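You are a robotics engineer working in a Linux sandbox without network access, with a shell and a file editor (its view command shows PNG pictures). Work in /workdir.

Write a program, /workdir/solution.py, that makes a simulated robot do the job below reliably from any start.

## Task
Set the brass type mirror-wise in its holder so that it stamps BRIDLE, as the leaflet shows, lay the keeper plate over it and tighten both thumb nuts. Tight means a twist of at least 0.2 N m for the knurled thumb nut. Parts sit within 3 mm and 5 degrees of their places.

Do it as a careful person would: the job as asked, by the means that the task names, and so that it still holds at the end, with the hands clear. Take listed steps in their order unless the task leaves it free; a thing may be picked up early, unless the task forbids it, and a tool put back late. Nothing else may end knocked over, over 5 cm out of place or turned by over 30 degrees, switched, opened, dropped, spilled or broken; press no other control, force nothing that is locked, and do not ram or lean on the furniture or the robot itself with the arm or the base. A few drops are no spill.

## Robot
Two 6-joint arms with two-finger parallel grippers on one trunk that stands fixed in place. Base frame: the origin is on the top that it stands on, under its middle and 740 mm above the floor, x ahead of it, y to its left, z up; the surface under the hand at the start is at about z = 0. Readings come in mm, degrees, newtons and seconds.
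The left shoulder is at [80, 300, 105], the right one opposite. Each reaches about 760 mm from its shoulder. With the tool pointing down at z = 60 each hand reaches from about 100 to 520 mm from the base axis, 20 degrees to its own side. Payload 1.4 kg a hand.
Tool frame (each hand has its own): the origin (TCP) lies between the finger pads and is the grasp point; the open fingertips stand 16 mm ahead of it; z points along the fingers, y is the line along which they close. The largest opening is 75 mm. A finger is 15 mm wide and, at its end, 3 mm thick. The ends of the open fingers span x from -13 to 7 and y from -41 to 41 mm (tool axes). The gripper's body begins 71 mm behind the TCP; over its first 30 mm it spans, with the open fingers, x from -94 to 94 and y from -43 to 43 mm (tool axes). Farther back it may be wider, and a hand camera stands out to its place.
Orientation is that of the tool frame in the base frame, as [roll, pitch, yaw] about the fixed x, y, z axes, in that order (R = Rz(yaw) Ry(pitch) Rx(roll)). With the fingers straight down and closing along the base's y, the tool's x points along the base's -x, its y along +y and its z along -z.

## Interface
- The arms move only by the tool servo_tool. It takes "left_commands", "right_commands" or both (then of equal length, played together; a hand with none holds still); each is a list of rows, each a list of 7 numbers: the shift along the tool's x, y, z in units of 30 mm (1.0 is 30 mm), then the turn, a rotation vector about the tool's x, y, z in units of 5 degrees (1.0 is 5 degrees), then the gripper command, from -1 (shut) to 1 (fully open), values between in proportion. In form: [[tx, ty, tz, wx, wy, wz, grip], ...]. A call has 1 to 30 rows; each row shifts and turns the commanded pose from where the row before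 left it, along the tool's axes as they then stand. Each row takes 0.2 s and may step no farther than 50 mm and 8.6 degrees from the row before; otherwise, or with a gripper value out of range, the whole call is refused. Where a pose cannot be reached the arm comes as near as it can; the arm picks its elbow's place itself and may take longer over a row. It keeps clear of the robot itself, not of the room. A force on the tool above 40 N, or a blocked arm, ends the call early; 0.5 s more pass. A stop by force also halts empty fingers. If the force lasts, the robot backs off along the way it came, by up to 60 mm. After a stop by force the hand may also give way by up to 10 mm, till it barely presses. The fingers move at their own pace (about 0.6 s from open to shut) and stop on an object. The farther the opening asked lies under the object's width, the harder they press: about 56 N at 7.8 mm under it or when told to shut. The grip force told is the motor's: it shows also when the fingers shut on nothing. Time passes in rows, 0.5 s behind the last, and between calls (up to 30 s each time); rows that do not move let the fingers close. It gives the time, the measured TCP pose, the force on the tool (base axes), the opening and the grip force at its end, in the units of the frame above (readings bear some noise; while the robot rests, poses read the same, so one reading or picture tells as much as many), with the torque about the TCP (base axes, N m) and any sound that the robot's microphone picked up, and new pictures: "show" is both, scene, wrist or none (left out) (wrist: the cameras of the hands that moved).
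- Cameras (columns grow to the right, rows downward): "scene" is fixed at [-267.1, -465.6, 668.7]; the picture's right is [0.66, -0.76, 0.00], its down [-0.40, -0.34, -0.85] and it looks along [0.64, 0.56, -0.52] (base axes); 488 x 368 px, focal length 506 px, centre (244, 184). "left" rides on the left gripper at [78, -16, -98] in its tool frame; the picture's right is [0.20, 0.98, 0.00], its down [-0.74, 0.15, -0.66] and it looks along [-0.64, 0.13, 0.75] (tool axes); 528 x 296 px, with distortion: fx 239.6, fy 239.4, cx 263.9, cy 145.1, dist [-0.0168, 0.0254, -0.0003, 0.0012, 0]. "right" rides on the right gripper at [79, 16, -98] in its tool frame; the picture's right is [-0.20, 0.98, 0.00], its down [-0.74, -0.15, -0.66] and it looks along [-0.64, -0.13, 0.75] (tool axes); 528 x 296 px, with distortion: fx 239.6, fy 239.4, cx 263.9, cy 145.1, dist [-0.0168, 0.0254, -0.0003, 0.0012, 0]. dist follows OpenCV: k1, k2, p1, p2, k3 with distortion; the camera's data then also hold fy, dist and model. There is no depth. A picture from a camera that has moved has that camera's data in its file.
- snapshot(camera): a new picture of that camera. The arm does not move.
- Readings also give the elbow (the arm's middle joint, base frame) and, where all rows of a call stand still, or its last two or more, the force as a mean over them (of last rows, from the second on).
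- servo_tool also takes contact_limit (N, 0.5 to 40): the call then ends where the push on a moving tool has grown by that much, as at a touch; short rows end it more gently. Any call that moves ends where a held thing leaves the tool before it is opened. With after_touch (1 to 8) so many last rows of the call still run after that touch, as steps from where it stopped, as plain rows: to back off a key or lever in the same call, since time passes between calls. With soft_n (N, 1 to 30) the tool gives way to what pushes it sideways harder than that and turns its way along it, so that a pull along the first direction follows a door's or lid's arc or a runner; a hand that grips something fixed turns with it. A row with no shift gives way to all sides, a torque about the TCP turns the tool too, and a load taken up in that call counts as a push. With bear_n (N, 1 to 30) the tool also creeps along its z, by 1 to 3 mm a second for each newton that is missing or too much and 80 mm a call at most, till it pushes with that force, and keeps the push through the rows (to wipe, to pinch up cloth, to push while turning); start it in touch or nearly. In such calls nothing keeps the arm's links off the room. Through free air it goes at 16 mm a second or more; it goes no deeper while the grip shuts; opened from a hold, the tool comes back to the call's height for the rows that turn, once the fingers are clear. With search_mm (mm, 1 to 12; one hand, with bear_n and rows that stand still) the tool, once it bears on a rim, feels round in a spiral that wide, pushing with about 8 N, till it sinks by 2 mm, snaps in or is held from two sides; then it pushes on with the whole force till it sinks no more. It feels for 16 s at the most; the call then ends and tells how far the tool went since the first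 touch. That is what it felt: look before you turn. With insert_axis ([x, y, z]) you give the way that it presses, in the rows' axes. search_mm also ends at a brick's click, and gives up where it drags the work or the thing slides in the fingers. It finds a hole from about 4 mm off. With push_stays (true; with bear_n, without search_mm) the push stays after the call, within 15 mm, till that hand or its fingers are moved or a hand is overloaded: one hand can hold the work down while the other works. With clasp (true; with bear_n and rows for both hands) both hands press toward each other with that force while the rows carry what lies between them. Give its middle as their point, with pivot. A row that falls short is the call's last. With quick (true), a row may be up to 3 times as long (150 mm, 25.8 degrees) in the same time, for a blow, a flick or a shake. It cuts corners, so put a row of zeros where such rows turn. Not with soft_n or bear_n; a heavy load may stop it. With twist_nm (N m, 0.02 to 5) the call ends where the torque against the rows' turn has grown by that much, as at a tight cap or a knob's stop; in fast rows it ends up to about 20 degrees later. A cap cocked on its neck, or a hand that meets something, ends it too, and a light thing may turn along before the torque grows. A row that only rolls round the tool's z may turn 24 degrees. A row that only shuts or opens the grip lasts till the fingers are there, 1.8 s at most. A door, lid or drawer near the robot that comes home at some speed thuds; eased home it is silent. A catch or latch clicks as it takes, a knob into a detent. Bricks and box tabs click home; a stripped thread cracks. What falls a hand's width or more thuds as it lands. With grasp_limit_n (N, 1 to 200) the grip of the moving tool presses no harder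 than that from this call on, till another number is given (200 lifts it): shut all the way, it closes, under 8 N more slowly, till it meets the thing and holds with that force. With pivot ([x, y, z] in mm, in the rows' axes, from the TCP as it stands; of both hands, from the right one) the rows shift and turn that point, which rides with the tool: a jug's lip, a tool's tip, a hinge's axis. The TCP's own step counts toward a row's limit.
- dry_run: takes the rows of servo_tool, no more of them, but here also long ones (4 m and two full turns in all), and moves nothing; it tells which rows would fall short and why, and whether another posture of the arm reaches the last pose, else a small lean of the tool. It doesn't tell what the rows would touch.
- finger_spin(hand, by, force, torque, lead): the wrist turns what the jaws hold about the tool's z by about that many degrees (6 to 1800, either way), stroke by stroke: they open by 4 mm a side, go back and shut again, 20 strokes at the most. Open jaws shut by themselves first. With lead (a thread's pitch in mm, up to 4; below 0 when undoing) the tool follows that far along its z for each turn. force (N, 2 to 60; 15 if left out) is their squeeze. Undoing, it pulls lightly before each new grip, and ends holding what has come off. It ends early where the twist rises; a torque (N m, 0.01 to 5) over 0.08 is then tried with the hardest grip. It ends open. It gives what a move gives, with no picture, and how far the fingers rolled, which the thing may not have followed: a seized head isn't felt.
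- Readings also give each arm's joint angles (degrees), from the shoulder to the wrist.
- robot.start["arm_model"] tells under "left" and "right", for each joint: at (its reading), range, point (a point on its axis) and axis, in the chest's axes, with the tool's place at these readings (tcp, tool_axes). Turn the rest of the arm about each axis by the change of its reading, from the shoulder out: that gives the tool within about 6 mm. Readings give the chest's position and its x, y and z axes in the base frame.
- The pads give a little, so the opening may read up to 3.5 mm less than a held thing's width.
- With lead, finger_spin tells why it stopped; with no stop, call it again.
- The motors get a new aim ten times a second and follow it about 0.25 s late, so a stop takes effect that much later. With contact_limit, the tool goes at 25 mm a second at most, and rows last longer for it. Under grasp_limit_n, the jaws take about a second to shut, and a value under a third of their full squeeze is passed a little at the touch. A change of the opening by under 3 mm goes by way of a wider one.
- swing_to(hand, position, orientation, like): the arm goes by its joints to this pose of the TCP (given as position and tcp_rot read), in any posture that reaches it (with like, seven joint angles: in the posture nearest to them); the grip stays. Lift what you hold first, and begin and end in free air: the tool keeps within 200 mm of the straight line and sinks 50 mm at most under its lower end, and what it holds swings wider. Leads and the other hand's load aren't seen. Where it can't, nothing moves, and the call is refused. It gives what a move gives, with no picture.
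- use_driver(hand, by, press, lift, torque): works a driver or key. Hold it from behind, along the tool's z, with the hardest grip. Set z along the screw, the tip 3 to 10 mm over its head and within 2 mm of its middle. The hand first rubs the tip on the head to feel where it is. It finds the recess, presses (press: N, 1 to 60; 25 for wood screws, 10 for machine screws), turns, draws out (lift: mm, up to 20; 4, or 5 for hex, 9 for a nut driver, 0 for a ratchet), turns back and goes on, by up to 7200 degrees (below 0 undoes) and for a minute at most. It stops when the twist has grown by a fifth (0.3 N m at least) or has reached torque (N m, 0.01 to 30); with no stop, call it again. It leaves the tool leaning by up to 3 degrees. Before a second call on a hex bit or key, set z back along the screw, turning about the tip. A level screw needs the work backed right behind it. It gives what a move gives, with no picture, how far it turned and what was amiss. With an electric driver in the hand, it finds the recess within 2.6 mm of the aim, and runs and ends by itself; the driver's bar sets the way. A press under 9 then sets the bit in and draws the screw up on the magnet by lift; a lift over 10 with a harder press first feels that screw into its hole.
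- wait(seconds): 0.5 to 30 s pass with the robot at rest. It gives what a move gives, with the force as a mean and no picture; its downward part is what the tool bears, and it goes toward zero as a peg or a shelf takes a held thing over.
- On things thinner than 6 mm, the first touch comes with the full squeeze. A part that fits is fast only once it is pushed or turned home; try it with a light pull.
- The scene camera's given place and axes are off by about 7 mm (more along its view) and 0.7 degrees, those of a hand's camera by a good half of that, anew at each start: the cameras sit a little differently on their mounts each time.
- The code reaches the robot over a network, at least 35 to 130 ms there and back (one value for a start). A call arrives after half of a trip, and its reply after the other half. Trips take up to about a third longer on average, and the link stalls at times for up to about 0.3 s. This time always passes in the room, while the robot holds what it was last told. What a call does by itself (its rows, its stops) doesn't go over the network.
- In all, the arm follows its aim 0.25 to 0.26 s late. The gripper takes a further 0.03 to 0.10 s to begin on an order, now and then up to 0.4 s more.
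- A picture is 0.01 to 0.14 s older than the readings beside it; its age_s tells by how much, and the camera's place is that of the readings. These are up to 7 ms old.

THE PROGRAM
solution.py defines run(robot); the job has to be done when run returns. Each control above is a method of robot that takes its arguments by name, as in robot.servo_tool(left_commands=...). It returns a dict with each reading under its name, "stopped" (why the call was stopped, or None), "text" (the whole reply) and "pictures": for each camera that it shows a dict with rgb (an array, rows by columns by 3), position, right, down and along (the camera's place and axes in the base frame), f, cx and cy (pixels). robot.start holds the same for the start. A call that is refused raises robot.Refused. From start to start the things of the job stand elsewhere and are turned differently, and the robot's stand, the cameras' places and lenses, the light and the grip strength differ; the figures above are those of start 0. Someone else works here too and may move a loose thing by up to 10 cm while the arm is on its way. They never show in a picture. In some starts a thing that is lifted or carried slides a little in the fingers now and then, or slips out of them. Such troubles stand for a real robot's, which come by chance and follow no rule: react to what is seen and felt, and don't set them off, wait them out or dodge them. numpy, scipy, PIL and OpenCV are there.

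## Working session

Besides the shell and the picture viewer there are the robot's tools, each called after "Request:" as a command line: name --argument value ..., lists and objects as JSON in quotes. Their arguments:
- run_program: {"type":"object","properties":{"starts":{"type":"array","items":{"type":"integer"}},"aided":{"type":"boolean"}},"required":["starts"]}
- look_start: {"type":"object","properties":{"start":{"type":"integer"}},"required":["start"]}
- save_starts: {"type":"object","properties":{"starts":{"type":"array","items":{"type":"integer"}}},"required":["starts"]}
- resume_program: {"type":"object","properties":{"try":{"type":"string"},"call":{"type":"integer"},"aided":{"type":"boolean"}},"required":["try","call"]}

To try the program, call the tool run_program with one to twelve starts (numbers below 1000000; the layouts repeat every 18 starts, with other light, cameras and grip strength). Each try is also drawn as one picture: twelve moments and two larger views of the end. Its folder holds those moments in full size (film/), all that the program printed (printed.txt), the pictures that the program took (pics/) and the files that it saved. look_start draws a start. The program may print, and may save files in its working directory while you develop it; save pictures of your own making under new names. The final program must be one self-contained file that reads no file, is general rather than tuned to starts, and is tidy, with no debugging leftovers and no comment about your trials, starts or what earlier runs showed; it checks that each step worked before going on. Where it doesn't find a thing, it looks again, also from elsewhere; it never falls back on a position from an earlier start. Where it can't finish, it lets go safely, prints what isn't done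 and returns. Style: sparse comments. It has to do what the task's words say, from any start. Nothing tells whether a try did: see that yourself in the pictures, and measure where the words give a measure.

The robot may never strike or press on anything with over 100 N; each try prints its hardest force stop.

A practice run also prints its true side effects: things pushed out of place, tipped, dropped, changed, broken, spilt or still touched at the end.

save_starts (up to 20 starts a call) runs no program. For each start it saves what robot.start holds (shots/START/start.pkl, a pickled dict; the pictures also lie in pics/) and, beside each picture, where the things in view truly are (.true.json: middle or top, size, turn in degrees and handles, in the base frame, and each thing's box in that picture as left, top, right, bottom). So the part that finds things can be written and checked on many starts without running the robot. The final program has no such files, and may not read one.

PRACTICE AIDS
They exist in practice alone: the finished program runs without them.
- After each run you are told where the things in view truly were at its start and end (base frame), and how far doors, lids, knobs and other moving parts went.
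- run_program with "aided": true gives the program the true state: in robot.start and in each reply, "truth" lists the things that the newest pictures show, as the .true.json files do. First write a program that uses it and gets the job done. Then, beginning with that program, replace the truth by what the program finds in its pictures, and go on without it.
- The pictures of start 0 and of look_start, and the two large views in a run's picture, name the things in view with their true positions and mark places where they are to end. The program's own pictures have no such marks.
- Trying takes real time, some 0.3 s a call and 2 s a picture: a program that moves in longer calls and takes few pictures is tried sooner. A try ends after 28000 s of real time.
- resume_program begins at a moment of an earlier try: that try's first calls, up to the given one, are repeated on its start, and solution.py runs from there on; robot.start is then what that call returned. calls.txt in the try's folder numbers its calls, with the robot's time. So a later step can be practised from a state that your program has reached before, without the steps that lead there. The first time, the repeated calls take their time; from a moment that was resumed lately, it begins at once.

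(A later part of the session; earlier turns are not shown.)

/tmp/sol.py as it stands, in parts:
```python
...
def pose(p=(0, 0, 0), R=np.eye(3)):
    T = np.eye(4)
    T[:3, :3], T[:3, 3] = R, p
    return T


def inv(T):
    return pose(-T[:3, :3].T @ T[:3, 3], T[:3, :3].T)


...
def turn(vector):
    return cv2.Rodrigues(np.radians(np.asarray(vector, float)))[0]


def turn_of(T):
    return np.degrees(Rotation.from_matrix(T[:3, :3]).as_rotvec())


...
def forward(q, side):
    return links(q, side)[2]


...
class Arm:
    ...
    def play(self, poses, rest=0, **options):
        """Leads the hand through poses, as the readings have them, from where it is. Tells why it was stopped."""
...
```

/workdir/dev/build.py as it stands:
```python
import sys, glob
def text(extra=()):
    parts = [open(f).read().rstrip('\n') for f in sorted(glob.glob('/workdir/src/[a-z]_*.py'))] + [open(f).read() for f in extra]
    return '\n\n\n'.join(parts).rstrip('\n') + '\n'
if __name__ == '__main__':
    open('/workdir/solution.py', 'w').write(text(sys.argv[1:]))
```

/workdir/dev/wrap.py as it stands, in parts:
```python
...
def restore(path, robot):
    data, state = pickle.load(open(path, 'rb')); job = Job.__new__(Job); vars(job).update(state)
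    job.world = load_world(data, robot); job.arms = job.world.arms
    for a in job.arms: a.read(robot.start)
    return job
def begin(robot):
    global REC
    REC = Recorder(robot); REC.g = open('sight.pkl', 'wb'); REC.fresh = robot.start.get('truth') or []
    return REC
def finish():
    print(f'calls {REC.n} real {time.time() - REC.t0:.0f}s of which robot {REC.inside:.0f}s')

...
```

```bash
cd /workdir; cat runs/008_start0/printed.txt | cut -c1-220
```

```text
  [0] pic 1 l 0.4s 
  [0] pic 2 r 0.4s 
  [5] pic 3 r 1.0s holder 0.9,-2.7,-0.5,1 | leaflet@534,135,-90 | E -0.0,-3.2,-0.1,1 | L 1.6,-3.3,-0.1,0 | nut -0.2,-2.1,-0.2,0 hints [('block', [495.0, 309.0])]
  [7] pic 4 r 0.6s B 4.0,-7.6,-0.1,1 hints [('block', [495.0, 309.0]), ('block', [263.0, 430.0]), ('block', [408.0, 370.0])]
  [9] pic 5 r 0.5s leaflet@534,135,-89 | I -1.2,-2.2,-0.1,2 | H -0.1,-4.6,-0.1,1 hints [('block', [495.0, 309.0]), ('block', [263.0, 430.0]), ('block', [408.0, 370.0])]
  [12] pic 6 l 0.4s P 3.0,5.6,-0.1,3 | D 3.1,12.5,-0.1,3 hints [('block', [495.0, 309.0]), ('block', [408.0, 370.0])]
  [14] pic 7 l 0.4s holder 0.4,-2.3,-0.5,0 | H 0.9,-5.1,-0.1,1 hints [('block', [495.0, 309.0]), ('block', [408.0, 370.0])]
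  [16] pic 8 l 0.4s holder 1.1,-1.6,-0.6,1 | leaflet@535,135,-89 | E 0.2,-2.3,-0.1,1 | L 1.8,-2.4,-0.0,0 | nut 0.1,-0.9,-0.2,0 | B 1.8,-4.4,-0.1,1 | R -1.1,-0.6,-0.1,0 hints [('block', [408.0, 370.0])]
  [19] pic 9 r 0.4s holder 0.8,-1.8,-0.5,0 | L 1.0,-2.5,-0.1,0 | I 1.0,-3.3,-0.0,2 | nut 2.0,-3.3,-0.2,0 hints [('block', [408.0, 370.0])]
== checkpoint 19 
[19] choose_grasp 
[19] pick B left at [238.93  21.89] grasp [0. 0. 0.] cost 0
  [22] pic 10 l 0.4s holder 0.6,-1.7,-0.5,0 | E -0.3,-2.1,-0.1,0 | L 0.9,-2.6,-0.1,0 | B 0.7,-4.2,-0.1,1 hints [('block', [408.0, 370.0])]
    [23] move [-2.96 -0.62  0.49 -0.31  0.37 -0.5 ] -> [-1.49 -0.45  0.89 -0.12  0.1  -0.12] F [-0.3 -0.2  0.2] 
    [24] move [ -1.49  -0.45 -34.59  -0.12   0.1   -0.12] -> [-1.41  0.09 -2.66  0.09  0.22 -0.1 ] F [ 1.1 -0.4 -0.4] {'contact_limit': 22}
    [25] move [-1.41  0.09 -7.66  0.09  0.22 -0.1 ] -> [ 0.55  0.12  0.45 -0.06 -0.17  0.2 ] F [-0.6 -0.3  0.7] 
    [27] move [ 0.    0.   55.21  0.    0.    0.  ] -> [ 2.07 -2.47  6.83 -0.75 -0.57  0.04] F [-0.2  0.5 -2. ] 
    [28] move [0.   0.   7.12 0.   0.   0.  ] -> [-1.47  0.38 -0.65  0.14  0.02 -0.1 ] F [ 0.5 -2.  -2.4] 
  [30] pic 11 l 0.3s holder 0.5,-1.6,-0.5,0 | leaflet@534,134,-89 | L 1.0,-2.4,-0.2,0 | B* 1.1,-1.8,-1.2,0 hints [('block', [408.0, 370.0])]
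== checkpoint 30 
opening 21.4 [ -0.4    0.16  30.13  -0.03 179.48  -0.44] [ 36.79  37.19  60.98  79.03  88.91 -51.25]
    [31] move [  0.76   7.68 -33.66   0.87   0.25   0.11] -> [ 0.61 -0.65  3.08 -0.06 -0.78  0.12] F [ 1.3 -0.3 -1.1] {'contact_limit': 22}
  [32] pic 12 l 0.3s holder 0.4,-1.6,-0.4,0 | leaflet@534,134,-89 | L 1.0,-2.4,-0.3,0 | B* 0.5,-1.4,-0.2,0 hints [('block', [408.0, 370.0])]
    [33] move [ 0.95 -0.43  1.43 -0.18 -1.03  0.02] -> [ 0.07  1.46  0.65 -0.01 -0.13  0.21] F [ 3.  -1.7 -0.9] 
    [34] move [ 0.07  1.46  0.65 -0.01 -0.13  0.21] -> [ 0.18 -1.13  0.42 -0.01 -0.14  0.01] F [ 2.5 -0.5 -0.9] 
    [35] move [ 0.18 -1.13  0.42 -0.01 -0.14  0.01] -> [ 0.47 -0.74  0.23 -0.02 -0.02 -0.29] F [-0.4  0.1 -2.1] 
    [36] move [ 0.47 -0.74  0.23 -0.02 -0.02 -0.29] -> [ 0.26  0.07 -0.74 -0.02  0.17  0.11] F [-1.2  1.1 -2.5] 
    [37] move [ 0.26  0.07 -0.74 -0.02  0.17  0.11] -> [-0.93 -0.41 -1.02  0.08  0.27  0.01] F [-0.7 -0.3 -0.7] 
    [38] move [-0.93 -0.41 -1.02  0.08  0.27  0.01] -> [-0.33 -0.43 -0.45 -0.02  0.17  0.01] F [ 0.5 -0.5 -1.7] 
    [39] move [-0.33 -0.43 -0.45 -0.02  0.17  0.01] -> [ 0.47 -1.34  0.11 -0.11 -0.03 -0.09] F [-2.4  1.7 -1.6] 
    [40] move [ 0.47 -1.34  0.11 -0.11 -0.03 -0.09] -> [-0.96  1.87 -2.27  0.27  0.48  0.1 ] F [-0.5  1.2 -1.4] 
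  [41] pic 13 l 0.3s holder 0.4,-1.6,-0.4,0 | leaflet@534,134,-89 | L 1.0,-2.4,-0.3,-0 | B* 0.5,-2.5,-0.5,0 hints [('block', [408.0, 370.0])]
== checkpoint 41 
    [42] move [-1.77  1.57 -2.29  0.26  0.55  0.15] -> [-0.76  0.73 -0.47  0.07  0.05  0.06] F [-0.1  0.  -0.2] 
    [43] move [-0.76  0.73 -0.47  0.07  0.05  0.06] -> [-0.35  0.23  0.01 -0.02 -0.05  0.06] F [ 0.6  0.1 -1.6] 
    [44] move [-0.35  0.23  0.01 -0.02 -0.05  0.06] -> [-0.26  0.13 -0.   -0.02 -0.15  0.06] F [ 0.2 -0.1 -0.9] 
    [45] move [ 0.  0. -3.  0.  0.  0.] -> [ 1.74 -0.19  0.65 -0.2  -0.2   0.1 ] F [-2.2  2.5 -0.6] 
[-5.19 -1.67  8.56 -0.35  0.22 -0.16]
    [46] move [ 0.  0. -3.  0.  0.  0.] -> [-0.49 -0.69 -3.01  0.    0.   -0.1 ] F [-0.2  0.1  1. ] 
[-5.88 -1.18  8.57 -0.35  0.22 -0.06]
    [47] move [ 0.  0. -3.  0.  0.  0.] -> [-0.2 -0.3 -3.  -0.   0.  -0.1] F [ 0.9 -1.3  3.8] 
[-6.17 -0.98  8.57 -0.35  0.22  0.04]
    [48] move [ 0.  0. -3.  0.  0.  0.] -> [ 0.33  0.17 -2.94  0.28  0.4   0.09] F [ 0.8 -1.2  3.2] 
[-5.85 -1.1   8.51  0.05 -0.07 -0.05]
    [49] move [ 0.  0. -3.  0.  0.  0.] -> [-0.19 -0.31 -2.5  -0.    0.   -0.1 ] F [ 0.4 -0.7  4.6] 
[-6.16 -0.91  8.01  0.06 -0.07  0.05]
    [50] move [ 0.  0. -3.  0.  0.  0.] -> [ 0.21  0.19 -2.97  0.09  0.2   0.1 ] F [ 0.9 -0.5  7.3] 
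[-5.92 -1.01  7.99  0.25 -0.16 -0.05]
  [51] pic 14 l 0.3s holder 0.3,-1.6,-0.4,0 | leaflet@534,134,-89 | L 1.0,-2.4,-0.3,-0 | B* 1.3,-1.9,-1.3,0 hints [('block', [408.0, 370.0])]
[-5.93 -1.3   8.68  0.23 -0.07 -0.01]
calls 51 real 95s of which robot 88s
```

```bash
cd /workdir; cat > dev/x2.py <<'EOF'
def run(robot):
    robot = begin(robot)
    job = restore('/workdir/runs/008_start0/cp30.pkl', robot); arm = job.arms[0]
    rng = np.random.default_rng(0)
    def rel(ds, rest=0, **o):
        T0 = arm.reading; arm.play([pose(T0[:3, 3] + d[:3], turn(d[3:]) @ T0[:3, :3]) for d in np.array(ds, float)], rest, **o)
    def off(T0): return np.r_[arm.reading[:3, 3] - T0[:3, 3], turn_of(arm.reading @ inv(T0))]
    T0 = arm.reading.copy()
    for i in range(3): arm.play([], 3); print('rest', off(T0))
    q0 = arm.q.copy()
    def jd(amps):
        T = forward(arm.q, 1); arm.play([arm.reading @ inv(T) @ forward(arm.q + a * np.array([1, 1, -1, 1.5, 2, 2]), 1) for a in amps])
    for name, f in (('plain', lambda: None), ('dither', lambda: jd([.8, -.7, .6, -.5, .4, -.3, .2, -.1, 0])), ('slow dither', lambda: jd([.6, .6, -.5, -.5, .4, .4, -.3, -.3, .2, .2, -.1, -.1, 0])), ('oneside', lambda: jd([-1, -1, -.7, -.4, -.2, -.1, 0]))):
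        out = []
        for i in range(6):
            d = rng.normal(0, 1, 6) * (10, 10, 0, 2, 2, 2) + (0, 0, 10, 0, 0, 0); rel([d, d, d * 0]); f(); out.append(np.r_[off(T0), arm.q - q0])
        print(name); print(np.array(out)); print('std', np.std(out, 0))
    for step in (.3, 1):
        for ax in (0, 1):
            out = []
            for i in range(10): rel([np.eye(6)[ax] * step * (1 if step < 1 else -1)]); out.append(off(T0)[:3])
            print('steps', step, ax); print(np.array(out).T)
    finish()
EOF
python3 dev/build.py dev/wrap.py dev/x2.py
```

```text
(no output)
```

Request:
resume_program --try "008_start0" --call 30 --aided true

```text
start 0: the program ran to its end; ended at 176 s after 85 calls; force stops 0; side effects: ty b is still touched; picture: runs/009_start0/film.png
truly, at the start (base frame, mm): brass letter b block middle [238.0, 26.0, 26.0], turned 53.0 degrees; brass letter r block middle [501.0, 318.0, 26.0], turned -38.0 degrees; brass letter i block middle [412.0, -124.0, 26.0], turned 80.0 degrees; brass letter d block middle [439.0, 458.0, 26.0], turned -64.0 degrees; brass letter l block middle [352.0, 51.0, 26.0], turned 85.0 degrees; brass letter e block middle [355.0, 187.0, 26.0], turned 27.0 degrees; slotted keeper plate middle [285.0, 185.0, 23.0], turned -90.0 degrees; knurled thumb nut middle [478.0, 207.0, 15.0], turned -5.0 degrees; knurled thumb nut middle [438.0, -254.0, 15.0], turned 26.0 degrees; brass letter t block middle [410.0, 370.0, 26.0], turned -97.0 degrees; steel type holder middle [415.0, 135.0, 28.0], turned -90.0 degrees; brass type work board middle [450.0, 135.0, 10.0], turned -90.0 degrees; brass letter h block middle [270.0, -170.0, 26.0], turned -84.0 degrees; brass letter p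 block middle [270.0, 440.0, 26.0], turned -95.0 degrees; brass type leaflet middle [629.0, 135.0, 142.0], turned -90.0 degrees
truly, at the end (base frame, mm): brass letter b block middle [407.0, 75.0, 86.0], turned -90.0 degrees; brass letter r block middle [501.0, 318.0, 26.0], turned -38.0 degrees; brass letter i block middle [412.0, -124.0, 26.0], turned 80.0 degrees; brass letter d block middle [439.0, 458.0, 26.0], turned -64.0 degrees; brass letter l block middle [352.0, 51.0, 26.0], turned 85.0 degrees; brass letter e block middle [355.0, 187.0, 26.0], turned 27.0 degrees; slotted keeper plate middle [285.0, 185.0, 23.0], turned -90.0 degrees; knurled thumb nut middle [478.0, 207.0, 15.0], turned -5.0 degrees; knurled thumb nut middle [438.0, -254.0, 15.0], turned 26.0 degrees; steel type holder middle [415.0, 135.0, 28.0], turned -90.0 degrees; brass type work board middle [450.0, 135.0, 10.0], turned -90.0 degrees; brass type leaflet middle [629.0, 135.0, 142.0], turned -90.0 degrees; brass letter h block middle [270.0, -170.0, 26.0], turned -84.0 degrees; brass letter t block middle [410.0, 370.0, 26.0], turned -97.0 degrees; brass letter p block middle [270.0, 440.0, 26.0], turned -95.0 degrees
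  -0.01  0.4  -0.12 -0.38 -0.    0.4  -0.08 -0.27 -0.48]
 [-1.9   0.1  -0.8   0.19  0.21 -0.01  0.15 -0.14  0.44 -0.02  0.04  0.14]]
std [1.21 1.02 1.94 0.36 0.26 0.06 0.18 0.2  0.25 0.13 0.2  0.22]
dither
[[-0.7   0.2  -1.3  -0.11  0.3  -0.21 -0.06 -0.05  0.36 -0.13 -0.28 -0.26]
 [ 0.5   0.9  -2.1   0.09  0.3  -0.11 -0.17  0.25  0.07 -0.02 -0.12 -0.28]
 [ 0.5  -0.3  -2.1  -0.21  0.29 -0.11 -0.14  0.24  0.06 -0.18 -0.35 -0.23]
 [-0.8   0.5  -1.2  -0.01  0.3  -0.01 -0.06 -0.02  0.3  -0.04 -0.19 -0.07]
 [-1.    0.8  -2.3  -0.02  0.5  -0.12 -0.12  0.03  0.46 -0.1  -0.32 -0.23]
 [-0.6   0.8  -1.3  -0.11  0.3  -0.01 -0.14 -0.1   0.44 -0.17 -0.27 -0.14]]
std [0.61 0.42 0.46 0.1  0.08 0.07 0.04 0.14 0.16 0.06 0.08 0.07]
slow dither
[[-0.3   0.4  -1.5  -0.01  0.4  -0.12 -0.11  0.19  0.02  0.11 -0.26 -0.22]
 [-0.5   0.2   0.2  -0.01  0.2  -0.11 -0.02  0.03 -0.1   0.23 -0.13 -0.13]
 [-1.4   0.9  -1.4   0.09  0.4  -0.32 -0.04 -0.11  0.5  -0.01 -0.19 -0.35]
 [-1.    0.5  -2.4   0.28  0.51 -0.12  0.    0.3   0.08  0.2  -0.08 -0.12]
 [-0.7   0.7   0.3   0.09  0.3  -0.31 -0.05  0.04 -0.13  0.39 -0.12 -0.35]
 [ 0.4   1.   -0.4  -0.21  0.19 -0.21 -0.24 -0.08  0.19 -0.07 -0.3  -0.43]]
std [0.56 0.28 0.98 0.15 0.11 0.09 0.08 0.14 0.21 0.15 0.08 0.12]
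oneside
[[-0.8   0.3   0.   -0.31  0.29 -0.21 -0.12 -0.21  0.29 -0.03 -0.44 -0.32]
 [-0.3   0.6   0.9  -0.42  0.49 -0.22 -0.27  0.01 -0.28  0.43 -0.65 -0.47]
 [ 1.7   0.7   2.2  -0.7  -0.12 -0.29 -0.38 -0.32 -0.07 -0.11 -0.52 -0.65]
 [-1.5   0.7  -1.2  -0.22  0.59 -0.33 -0.15 -0.12  0.43  0.04 -0.55 -0.45]
 [-1.1   0.9   1.3  -0.71  0.18 -0.31 -0.26 -0.75  0.83 -0.35 -0.7  -0.53]
 [ 0.    1.4   0.1  -0.21  0.39 -0.12 -0.3  -0.02 -0.03  0.25 -0.42 -0.4 ]]
std [1.03 0.33 1.08 0.21 0.23 0.07 0.09 0.26 0.37 0.25 0.1  0.11]
steps 0.3 0
[[-0.3 -0.3 -0.3  0.4  0.5  0.5  1.1  1.1  1.2  2. ]
 [ 0.1  0.1  0.1  0.   0.   0.   0.  -0.1 -0.1  0.3]
 [ 0.7  0.7  0.7  1.3  1.3  1.3  1.5  1.6  1.6  1.6]]
steps 0.3 1
[[ 2.6  2.1  2.1  2.2  2.2  2.3  2.2  2.7  2.7  2.6]
 [ 0.6  0.3  0.3  0.3  0.3  0.3  0.3  1.1  1.   2.3]
 [ 1.4  1.3  1.3  1.3  1.3  1.3  1.3  1.2  1.2 -0.3]]
steps 1 0
[[ 2.4  0.7 -1.4 -2.6 -3.  -4.  -4.4 -5.4 -6.8 -8.1]
 [ 2.2  2.7  3.   3.3  3.1  3.5  3.5  3.5  3.5  4.3]
 [-0.3 -1.4 -3.1 -3.1 -3.  -2.1 -2.5 -2.5 -2.9 -2.7]]
steps 1 1
[[-8.9 -8.9 -8.9 -9.2 -7.4 -7.5 -7.  -8.  -8.1 -7.8]
 [ 3.3  1.8  1.8  0.3 -1.9 -2.5 -4.2 -5.8 -5.9 -7.3]
 [-2.8 -2.5 -2.4 -1.7  0.6  0.9  1.4  2.2  2.1  1.9]]
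calls 85 real 123s of which robot 122s
```

```bash
cd /workdir; cat runs/009*/printed.txt | cut -c1-220
```

```text
rest [0. 0. 0. 0. 0. 0.]
rest [0. 0. 0. 0. 0. 0.]
rest [0. 0. 0. 0. 0. 0.]
plain
[[-0.9   1.2  -2.7   0.09  0.4  -0.12 -0.12 -0.05  0.7  -0.27 -0.18 -0.23]
 [ 1.9   0.5   3.3  -0.79 -0.32 -0.18 -0.37 -0.46 -0.1  -0.16 -0.47 -0.53]
 [-0.7  -0.1   0.8  -0.5  -0.02 -0.1  -0.08 -0.52  0.59 -0.39 -0.4  -0.16]
 [ 0.4   2.4   0.3   0.1   0.    0.   -0.26 -0.24  0.34 -0.03  0.07 -0.26]
 [ 0.4   2.4  -1.8  -0.01  0.4  -0.12 -0.38 -0.    0.4  -0.08 -0.27 -0.48]
 [-1.9   0.1  -0.8   0.19  0.21 -0.01  0.15 -0.14  0.44 -0.02  0.04  0.14]]
std [1.21 1.02 1.94 0.36 0.26 0.06 0.18 0.2  0.25 0.13 0.2  0.22]
dither
[[-0.7   0.2  -1.3  -0.11  0.3  -0.21 -0.06 -0.05  0.36 -0.13 -0.28 -0.26]
 [ 0.5   0.9  -2.1   0.09  0.3  -0.11 -0.17  0.25  0.07 -0.02 -0.12 -0.28]
 [ 0.5  -0.3  -2.1  -0.21  0.29 -0.11 -0.14  0.24  0.06 -0.18 -0.35 -0.23]
 [-0.8   0.5  -1.2  -0.01  0.3  -0.01 -0.06 -0.02  0.3  -0.04 -0.19 -0.07]
 [-1.    0.8  -2.3  -0.02  0.5  -0.12 -0.12  0.03  0.46 -0.1  -0.32 -0.23]
 [-0.6   0.8  -1.3  -0.11  0.3  -0.01 -0.14 -0.1   0.44 -0.17 -0.27 -0.14]]
std [0.61 0.42 0.46 0.1  0.08 0.07 0.04 0.14 0.16 0.06 0.08 0.07]
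slow dither
[[-0.3   0.4  -1.5  -0.01  0.4  -0.12 -0.11  0.19  0.02  0.11 -0.26 -0.22]
 [-0.5   0.2   0.2  -0.01  0.2  -0.11 -0.02  0.03 -0.1   0.23 -0.13 -0.13]
 [-1.4   0.9  -1.4   0.09  0.4  -0.32 -0.04 -0.11  0.5  -0.01 -0.19 -0.35]
 [-1.    0.5  -2.4   0.28  0.51 -0.12  0.    0.3   0.08  0.2  -0.08 -0.12]
 [-0.7   0.7   0.3   0.09  0.3  -0.31 -0.05  0.04 -0.13  0.39 -0.12 -0.35]
 [ 0.4   1.   -0.4  -0.21  0.19 -0.21 -0.24 -0.08  0.19 -0.07 -0.3  -0.43]]
std [0.56 0.28 0.98 0.15 0.11 0.09 0.08 0.14 0.21 0.15 0.08 0.12]
oneside
[[-0.8   0.3   0.   -0.31  0.29 -0.21 -0.12 -0.21  0.29 -0.03 -0.44 -0.32]
 [-0.3   0.6   0.9  -0.42  0.49 -0.22 -0.27  0.01 -0.28  0.43 -0.65 -0.47]
 [ 1.7   0.7   2.2  -0.7  -0.12 -0.29 -0.38 -0.32 -0.07 -0.11 -0.52 -0.65]
 [-1.5   0.7  -1.2  -0.22  0.59 -0.33 -0.15 -0.12  0.43  0.04 -0.55 -0.45]
 [-1.1   0.9   1.3  -0.71  0.18 -0.31 -0.26 -0.75  0.83 -0.35 -0.7  -0.53]
 [ 0.    1.4   0.1  -0.21  0.39 -0.12 -0.3  -0.02 -0.03  0.25 -0.42 -0.4 ]]
std [1.03 0.33 1.08 0.21 0.23 0.07 0.09 0.26 0.37 0.25 0.1  0.11]
steps 0.3 0
[[-0.3 -0.3 -0.3  0.4  0.5  0.5  1.1  1.1  1.2  2. ]
 [ 0.1  0.1  0.1  0.   0.   0.   0.  -0.1 -0.1  0.3]
 [ 0.7  0.7  0.7  1.3  1.3  1.3  1.5  1.6  1.6  1.6]]
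steps 0.3 1
[[ 2.6  2.1  2.1  2.2  2.2  2.3  2.2  2.7  2.7  2.6]
 [ 0.6  0.3  0.3  0.3  0.3  0.3  0.3  1.1  1.   2.3]
 [ 1.4  1.3  1.3  1.3  1.3  1.3  1.3  1.2  1.2 -0.3]]
steps 1 0
[[ 2.4  0.7 -1.4 -2.6 -3.  -4.  -4.4 -5.4 -6.8 -8.1]
 [ 2.2  2.7  3.   3.3  3.1  3.5  3.5  3.5  3.5  4.3]
 [-0.3 -1.4 -3.1 -3.1 -3.  -2.1 -2.5 -2.5 -2.9 -2.7]]
steps 1 1
[[-8.9 -8.9 -8.9 -9.2 -7.4 -7.5 -7.  -8.  -8.1 -7.8]
 [ 3.3  1.8  1.8  0.3 -1.9 -2.5 -4.2 -5.8 -5.9 -7.3]
 [-2.8 -2.5 -2.4 -1.7  0.6  0.9  1.4  2.2  2.1  1.9]]
calls 85 real 123s of which robot 122s
```

```bash
cd /workdir; ls; ls src dev runs; wc -l src/*; cat src/a_geom.py src/b_shapes.py
```

```text
dev
lay.py
pics
runs
shots
solution.py
src
start0
dev:
base.py
build.py
cams0.pkl
fit0.py
kin0.py
lib.py
mont.py
mp.py
rp.py
seed.pkl
t1.py
t10.py
t2.py
t3.py
t4.py
t5.py
t6.py
t7.py
t8.py
t9.py
vis0.py
wrap.py
x1.py
x2.py

runs:
002_start1
003_start0
004_start0
005_start0
006_start0
006_start1
007_start0
008_start0
009_start0

src:
a_geom.py
b_shapes.py
c_vision.py
d_world.py
e_arm.py
f_job.py
g_steps.py
  182 src/a_geom.py
  190 src/b_shapes.py
  264 src/c_vision.py
  300 src/d_world.py
  231 src/e_arm.py
  240 src/f_job.py
   16 src/g_steps.py
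 1423 total
"""Sets the brass type mirror-wise in its holder, lays the keeper plate over it and tightens both thumb nuts.

The hand cameras fit models of the parts to their pictures. One Kalman filter keeps the parts' poses together with
each arm's kinematic errors, so the arms calibrate themselves as they work. Lengths are in mm, angles in degrees.
"""
import functools
import itertools

import cv2
import numpy as np
from scipy.spatial.transform import Rotation

WORD = 'BRIDLE'


class Setback(Exception):
    """A step did not work; the job takes stock and goes on."""


# ---------------------------------------------------------------- geometry

norm = np.linalg.norm
UP, DOWN = np.array([0, 0, 1.]), np.diag([-1., 1., -1.])


def rot(axis, angle):
    c, s = np.cos(np.radians(angle)), np.sin(np.radians(angle))
    i, j = {'x': (1, 2), 'y': (2, 0), 'z': (0, 1)}[axis]
    R = np.eye(3)
    R[i, i], R[i, j], R[j, i], R[j, j] = c, -s, s, c
    return R


def pose(p=(0, 0, 0), R=np.eye(3)):
    T = np.eye(4)
    T[:3, :3], T[:3, 3] = R, p
    return T


def inv(T):
    return pose(-T[:3, :3].T @ T[:3, 3], T[:3, :3].T)


def carry(T, points):
    return np.asarray(points, float) @ T[:3, :3].T + T[:3, 3]


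def turn(vector):
    return cv2.Rodrigues(np.radians(np.asarray(vector, float)))[0]


def turn_of(T):
    return np.degrees(Rotation.from_matrix(T[:3, :3]).as_rotvec())


def twist(d):
    return pose(d[:3], turn(d[3:]))


def twist_of(T):
    return np.r_[T[:3, 3], turn_of(T)]


def adjoint(T):
    R, A = T[:3, :3], np.zeros((6, 6))
    A[:3, :3], A[3:, 3:], A[:3, 3:] = R, R, np.radians(np.cross(T[:3, 3], R.T).T)
    return A


def shifted(T, by):
    return pose(T[:3, 3] + by, T[:3, :3])


def raised(T, dz):
    return shifted(T, (0, 0, dz))


def swung(T, R, centre):
    return pose(centre + R @ (T[:3, 3] - centre), R @ T[:3, :3])


def heading(T):
    return np.degrees(np.arctan2(T[1, 0], T[0, 0]))


def flat(x, y, z, yaw):
    return pose((x, y, z), rot('z', yaw))


def wrap(angle):
    return (angle + 180) % 360 - 180


def grid(*axes):
    return np.stack(np.meshgrid(*axes, indexing='ij'), -1).reshape(-1, len(axes)).astype(float)


# ---------------------------------------------------------------- arm kinematics

Q_MIN = np.array([-148., -88, 2, -88, 2, -118])
Q_MAX = np.array([173., 118, 175, 88, 178, 118])
Q_HOME = np.array([0., 26, 75, 80, 90, 0])
Q_PARK = np.array([-25., -8, 102, 78, 90, 0])
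SHOULDER, UPPER_ARM, FOREARM, WRIST = 20., 264., np.array([245., 0, 60]), np.array([0, 0, -74.])
TOOL_OFFSET = np.array([44., 0, 166.3])


def arm_base(side):
    return np.array([60., 300 * side, 105])


def links(q, side):
    """Elbow point, wrist frame and tool frame; side is 1 for the left arm and -1 for the right."""
    plane = rot('z', -side * q[0])
    elbow = arm_base(side) + plane @ ((SHOULDER, 0, 0) + rot('y', q[1])[:, 2] * UPPER_ARM)
    pitch = plane @ rot('y', q[1] + q[2] + q[3] - 180)
    wrist = elbow + plane @ rot('y', q[1] + q[2] - 90) @ FOREARM + pitch @ WRIST
    R = pitch @ rot('x', side * (q[4] - 90)) @ rot('z', side * q[5]) @ DOWN
    return elbow, pose(wrist, pitch), pose(wrist + R @ TOOL_OFFSET, R)


def forward(q, side):
    return links(q, side)[2]


def inverse(T, side):
    wrist = T[:3, 3] - T[:3, :3] @ TOOL_OFFSET - arm_base(side)
    azimuth = np.degrees(np.arctan2(wrist[1], wrist[0]))
    M = rot('z', -azimuth) @ T[:3, :3] @ DOWN
    pitch, roll, spin = np.degrees([np.arctan2(M[0, 2], M[2, 2]), np.arcsin(np.clip(-M[1, 2], -1, 1)),
                                    np.arctan2(M[1, 0], M[1, 1])])
    tip = np.array([np.hypot(*wrist[:2]) - SHOULDER, 0, wrist[2]]) - rot('y', pitch) @ WRIST
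    fore = norm(FOREARM)
    cosine = (tip @ tip - UPPER_ARM ** 2 - fore ** 2) / (2 * UPPER_ARM * fore)
    if abs(cosine) > 1:
        return None
    bend = np.arccos(cosine)
    q2 = np.degrees(np.arctan2(tip[0], tip[2]) - np.arctan2(fore * np.sin(bend), UPPER_ARM + fore * cosine))
    q3 = np.degrees(bend + np.arctan2(FOREARM[2], FOREARM[0]))
    return np.array([-side * azimuth, q2, q3, pitch + 180 - q2 - q3, 90 + side * roll, side * spin])


def in_range(q, margin):
    return q is not None and (q > Q_MIN + margin).all() and (q < Q_MAX - margin).all() and q[2] > 26 + margin


ARM_DOUBT = np.r_[1, 1, 1, 3, 3, 3, 5, 5, 5, .5, .5, 1, 1, .7, .7, 3, 3, 5, .35, .35, .35, .6, .6, .6, .2, .2, .2]
MOUNT, PLAY = slice(15, 21), slice(21, 27)


class Calibration:
    """An arm's errors: joint offsets, shift and tilt of its base, sag, the camera's mount, and local play."""

    def __init__(self, side, drawn_mount, errors):
        self.side, self.drawn_mount, self.errors = side, drawn_mount, errors
        home, moved = (forward(Q_HOME + dq, side)[:3, 3] for dq in (0, errors[:6]))
        self.base = swung(pose(errors[6:9] + home - moved), turn((*errors[9:11], 0)), home)
        self.mount, self.play = drawn_mount @ twist(errors[MOUNT]), twist(errors[PLAY])

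    def changed(self, by):
        return Calibration(self.side, self.drawn_mount, self.errors + by)

    def offsets(self, q):
        upper, fore, pitch, roll = np.sin(np.radians([q[1], q[1] + q[2] - 14, q[1:4].sum() - 180, q[4] - 90]))
        return self.errors[:6] + np.r_[0, self.errors[11:15] * (upper + fore / 2 - .9, fore - 1, pitch, roll), 0]

    def tool(self, q):
        return self.base @ forward(q + self.offsets(q), self.side) @ self.play

    def camera(self, q):
        return self.tool(q) @ self.mount

    def joints(self, T, margin=3.0):
        """The joint readings that put the true tool at T, or None."""
        q = inverse(inv(self.base) @ T @ inv(self.play), self.side)
        if q is not None:
            q = q - self.offsets(q - self.errors[:6])
        return q if in_range(q, margin) else None

    def camera_slopes(self, q):
        back = inv(self.camera(q))
        return np.array([twist_of(back @ self.changed(.01 * d).camera(q)) / .01 for d in np.eye(len(self.errors))]).T
# ---------------------------------------------------------------- shapes of the parts

BOARD = 9.0
POCKET_FLOOR, POCKET_RIM, PLATE_SEAT, STUD_TOP = 10.0, 19.2, 19.6, 37.0
PLATE_REST, PLATE_THICK, STUD_SPACING = 9.5, 8.0, 100.0
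LEAFLET_LEAN, LEAFLET_SETBACK = 62, 118


def line(a, b, step=2.0, trim=1.0):
    """Edge samples: rows of point and direction."""
    a, b = np.array(a, float), np.array(b, float)
    length = norm(b - a)
    n = max(1, round((length - 2 * trim) / step))
    along = trim + (np.arange(n) + .5) / n * (length - 2 * trim)
    return np.c_[a + np.outer(along / length, b - a), np.tile((b - a) / length, (n, 1))]


def frame(x, y, z, step=2.0, trim=1.0):
    corners = [(x, y, z), (-x, y, z), (-x, -y, z), (x, -y, z)]
    return [line(corners[i - 1], corners[i], step, trim) for i in range(4)]


def posts(x, y, z0, z1, step=2.0):
    return [line((a * x, b * y, z0), (a * x, b * y, z1), step) for a in (1, -1) for b in (1, -1)]


def ring(x, z, radius, n):
    t = np.arange(n) * 2 * np.pi / n
    return np.c_[x + radius * np.cos(t), radius * np.sin(t), np.full(n, z), -np.sin(t), np.cos(t), np.zeros(n)]


def box(x, y, z0, z1, at=0.0):
    return (at - x, -y, z0), (at + x, y, z1)


def walls(outer, inner, z0, z1):
    (X, Y), (x, y) = outer, inner
    return [((x, -Y, z0), (X, Y, z1)), ((-X, -Y, z0), (-x, Y, z1)),
            ((-X, y, z0), (X, Y, z1)), ((-X, -Y, z0), (X, -y, z1))]


class Shape:
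    """Edges to look for and boxes that fill the part; cylinders are (x, radius, bottom, top, with rims)."""

    def __init__(self, edges, boxes, cylinders=(), step=10):
        self.edges, self.boxes, self.cylinders = np.vstack(edges), np.array(boxes, float), cylinders
        self.lo, self.hi = self.boxes[:, 0].min(0), self.boxes[:, 1].max(0)
        self.centre = (self.lo + self.hi) / 2
        self.points = np.vstack([grid(*[np.linspace(a, b, 2 + int((b - a) // step)) for a, b in zip(*corners)])
                                 for corners in self.boxes])

    def outline(self, eye):
        rows = [self.edges]
        for x, radius, z0, z1, rims in self.cylinders:
            away = eye[:2] - (x, 0)
            spread = np.arccos(min(1, radius / (norm(away) + 1e-6)))
            for t in np.arctan2(away[1], away[0]) + np.array([spread, -spread]):
                foot = (x + radius * np.cos(t), radius * np.sin(t))
                rows.append(line((*foot, z0), (*foot, z1)))
            if rims:
                near, far = (z0, z1) if eye[2] > z1 else (z1, z0)
                rim = ring(x, far, radius, 44)
                rim[((rim[:, :2] - (x, 0)) * (eye[:2] - rim[:, :2])).sum(1) > 0, 2] = near
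                rows.append(rim)
        rows = np.vstack(rows)
        return rows[~self.hides(rows[:, :3], eye, -0.45)]

    def hides(self, points, eye, grow):
        ray = eye - points
        ray[np.abs(ray) < 1e-6] = 1e-6
        a = (self.boxes[:, None, 0] - grow - points) / ray
        b = (self.boxes[:, None, 1] + grow - points) / ray
        enter, leave = np.minimum(a, b).max(2), np.maximum(a, b).min(2)
        return ((leave > np.maximum(enter, 0)) & (enter < 1)).any(0)

    def distance(self, points):
        out = np.maximum(self.boxes[:, None, 0] - points, points - self.boxes[:, None, 1])
        return (norm(np.maximum(out, 0), axis=2) + np.minimum(out.max(2), 0)).min(0)


def bow(x, top, bottom, width):
    """A bowl that leaves the stem at top and comes back to it at bottom."""
    t = np.linspace(0, np.pi, 13)
    arc = np.c_[x - width * np.sin(t), (top + bottom) / 2 + (top - bottom) / 2 * np.cos(t)]
    return [(5.8, top), *arc, (5.8, bottom)]


STEM = [(5.8, -7.2), (5.8, 7.2)]
STROKES = {
    'B': [STEM, bow(.5, 7.2, .4, 4.9), bow(-.5, .4, -7.2, 5.1)],
    'R': [STEM, bow(0, 7.2, -.5, 5), [(-.6, -1.2), (-5.5, -7)]],
    'I': [[(0, -7.2), (0, 7.2)], [(-2.9, 7.2), (2.9, 7.2)], [(-2.9, -7.2), (2.9, -7.2)]],
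    'D': [STEM, bow(1, 7.2, -7.2, 6.7)],
    'L': [STEM, [(5.8, -7.2), (-5.7, -7.2)]],
    'E': [STEM, [(5.8, 7.2), (-5.7, 7.2)], [(5.8, 0), (-2.8, 0)], [(5.8, -7.2), (-5.7, -7.2)]],
    'H': [STEM, [(-5.8, -7.2), (-5.8, 7.2)], [(-5.8, 0), (5.8, 0)]],
    'P': [STEM, bow(-.5, 7.2, -1.2, 5.2)],
    'T': [[(0, -7.2), (0, 7.2)], [(-5.8, 7.2), (5.8, 7.2)]],
}
FACE_HEIGHT, FACE_PITCH = 33.7, 0.65
FACE_X, FACE_Y = np.arange(-13, 14) * FACE_PITCH, np.arange(-14, 15) * FACE_PITCH


def draw_letter(strokes):
    """The mirrored letter at 10 pixels a millimetre, centred on pixel 110."""
    image = np.zeros((221, 221), np.uint8)
    for stroke in strokes:
        for a, b in zip(np.array(stroke[:-1], float), np.array(stroke[1:], float)):
            d = (b - a) / norm(b - a) * 1.4
            n, cap = np.array([-d[1], d[0]]), d if norm(b - a) > 3 else d / 3
            corners = np.array([a - cap + n, b + cap + n, b + cap - n, a - cap - n])
            cv2.fillConvexPoly(image, np.round(corners * 10 + 110).astype(np.int32), 1)
    return image


def letter_edges(image):
    rows = []
    for contour in cv2.findContours(image, cv2.RETR_LIST, cv2.CHAIN_APPROX_NONE)[0]:
        p = (contour[:, 0] - 110) / 10
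        d = np.roll(p, -6, 0) - np.roll(p, 6, 0)
        keep = np.flatnonzero(norm(d, axis=1) > 1.15)[::20]
        rows += [(*p[i], FACE_HEIGHT, *(d[i] / norm(d[i])), 0) for i in keep]
    return np.array(rows)


def letter_template(image):
    soft = cv2.GaussianBlur(image.astype(np.float32), (0, 0), 6)
    return soft[np.ix_(np.round(FACE_Y * 10 + 110).astype(int), np.round(FACE_X * 10 + 110).astype(int))]


def block_shape(extra=()):
    x, y, shoulder, neck, face = 9.8, 15.8, 9.7, 10.8, 31.5
    edges = frame(x, y, 0) + frame(x, neck, face) + posts(x, neck, shoulder, face) + posts(x, y, 0, shoulder)
    for s in (1, -1):
        edges += [line((-x, s * y, shoulder), (x, s * y, shoulder))]
        edges += [line((a, s * neck, shoulder), (a, s * y, shoulder)) for a in (x, -x)]
    return Shape(edges + list(extra), [box(10, 16, 0, 9.8), box(10, 11, 0, 31.6), box(7, 8, 0, 33.8)], step=12)


LETTERS = {name: draw_letter(strokes) for name, strokes in STROKES.items()}
TEMPLATES = {name: letter_template(image) for name, image in LETTERS.items()}
BLOCKS = {name: block_shape([letter_edges(image)]) for name, image in LETTERS.items()}
PLAIN_BLOCK = block_shape()
HOLDER = Shape(frame(118, 28.9, POCKET_RIM, 3) + frame(118, 28.9, 0, 4) + posts(118, 28.9, 0, POCKET_RIM)
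               + frame(61.5, 16.75, POCKET_RIM, 3) + frame(61.5, 16.75, POCKET_FLOOR, 4),
               [box(118, 29, 0, POCKET_FLOOR)] + walls((118, 29), (61.5, 16.75), 0, POCKET_RIM)
               + [box(2.1, 2.1, 0, STUD_TOP, x) for x in (STUD_SPACING, -STUD_SPACING)],
               [(x, 2.8, POCKET_RIM + 1, STUD_TOP - 2, False) for x in (STUD_SPACING, -STUD_SPACING)], step=30)
PLATE = Shape(frame(115.75, 22.6, 7.9, 3, 6) + frame(115.75, 22.6, 0, 3, 6) + frame(62.3, 12.7, 7.9, 3)
              + frame(62.3, 12.7, 0, 3) + [ring(x, 7.9, 4.3, 14) for x in (STUD_SPACING, -STUD_SPACING)],
              walls((116, 22.9), (62.3, 12.6), 0, PLATE_THICK), step=20)
NUT = Shape([ring(0, 11.5, 3.1, 10)], [box(12.3, 4, 0, 11.6), box(4, 12.3, 0, 11.6), box(9.1, 9.1, 0, 11.6)],
            [(0, 13, 0, 11.5, True)], step=30)
LEAFLET = Shape([line((-210, 2, 0), (210, 2, 0), 6)] + [line((x, 2, 0), (x, 200, 0), 6) for x in (210, -210)],
                [((-210, 0, -130), (210, 297, 0))], step=500)
POLE = Shape([line((0, 0, 0), (0, 0, 9))], [box(50, 50, 0, 100), box(30, 30, 0, 600)], step=500)

# The hand in the tool frame. A finger's section at each z: its back edge in x and its thickness.
FINGERTIP = 16.0
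FINGER = [(FINGERTIP, -7, 2.6), (8, -14, 4.1), (0, -21, 5.5), (-11, -30, 7.5), (-26, -43, 14), (-42, -62, 20.6),
          (-53, -94, 26), (-66, -94, 26)]


def finger_points(opening, side, sections):
    return np.array([(x, side * (opening / 2 + y), z) for z, back, thick in sections
                     for x in np.linspace(back, 7, 2 + int((7 - back) // (6 if z > -20 else 20))) for y in (0, thick)])


@functools.lru_cache(None)
def hand_points(opening):
    z, back, thick = np.array(FINGER[::-1]).T
    sections = [(h, np.interp(h, z, back), np.interp(h, z, thick)) for h in (*range(16, -21, -4), -30, -42, -53)]
    return np.vstack([finger_points(opening, side, sections) for side in (1, -1)])


def arm_balls(q, side):
    """Balls (centre, radius) round the forearm, the wrist, the hand's body and its camera."""
    elbow, wrist, T = links(q, side)
    hand = [(-44, 0, -130), *grid((-64, -20), (-30, 30), (-85,)), (80, -16 * side, -98), (30, 0, -115)]
    return np.c_[np.r_[np.linspace(elbow, carry(wrist, -WRIST), 5)[:-1] + (0, 0, 20),
                       carry(wrist, [(0, 0, 0), (45, 0, 0), (35, 0, 45), -WRIST]), carry(T, hand)],
                 (55,) * 4 + (44,) * 4 + (42, 33, 33, 33, 33, 28, 25)]


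def finger_shape(opening):
    rows = np.vstack([line((7, 2.63, 16), (7, 7.48, -10.8), 2.5), line((7, 7.48, -10.8), (7, 20.57, -42), 2.5, 3),
                      line((7, 0, 16), (-6.8, 0, 16)), line((-6.8, 0, 16), (-53.2, 2.5, -38), 4, 3),
                      line((7, 0, 16), (7, 2.63, 16), .8, .5)])
    rows[:, 1] += opening / 2
    return Shape([rows, rows * (1, -1, 1, 1, -1, 1)], [box(.1, .1, 0, .1)])
```

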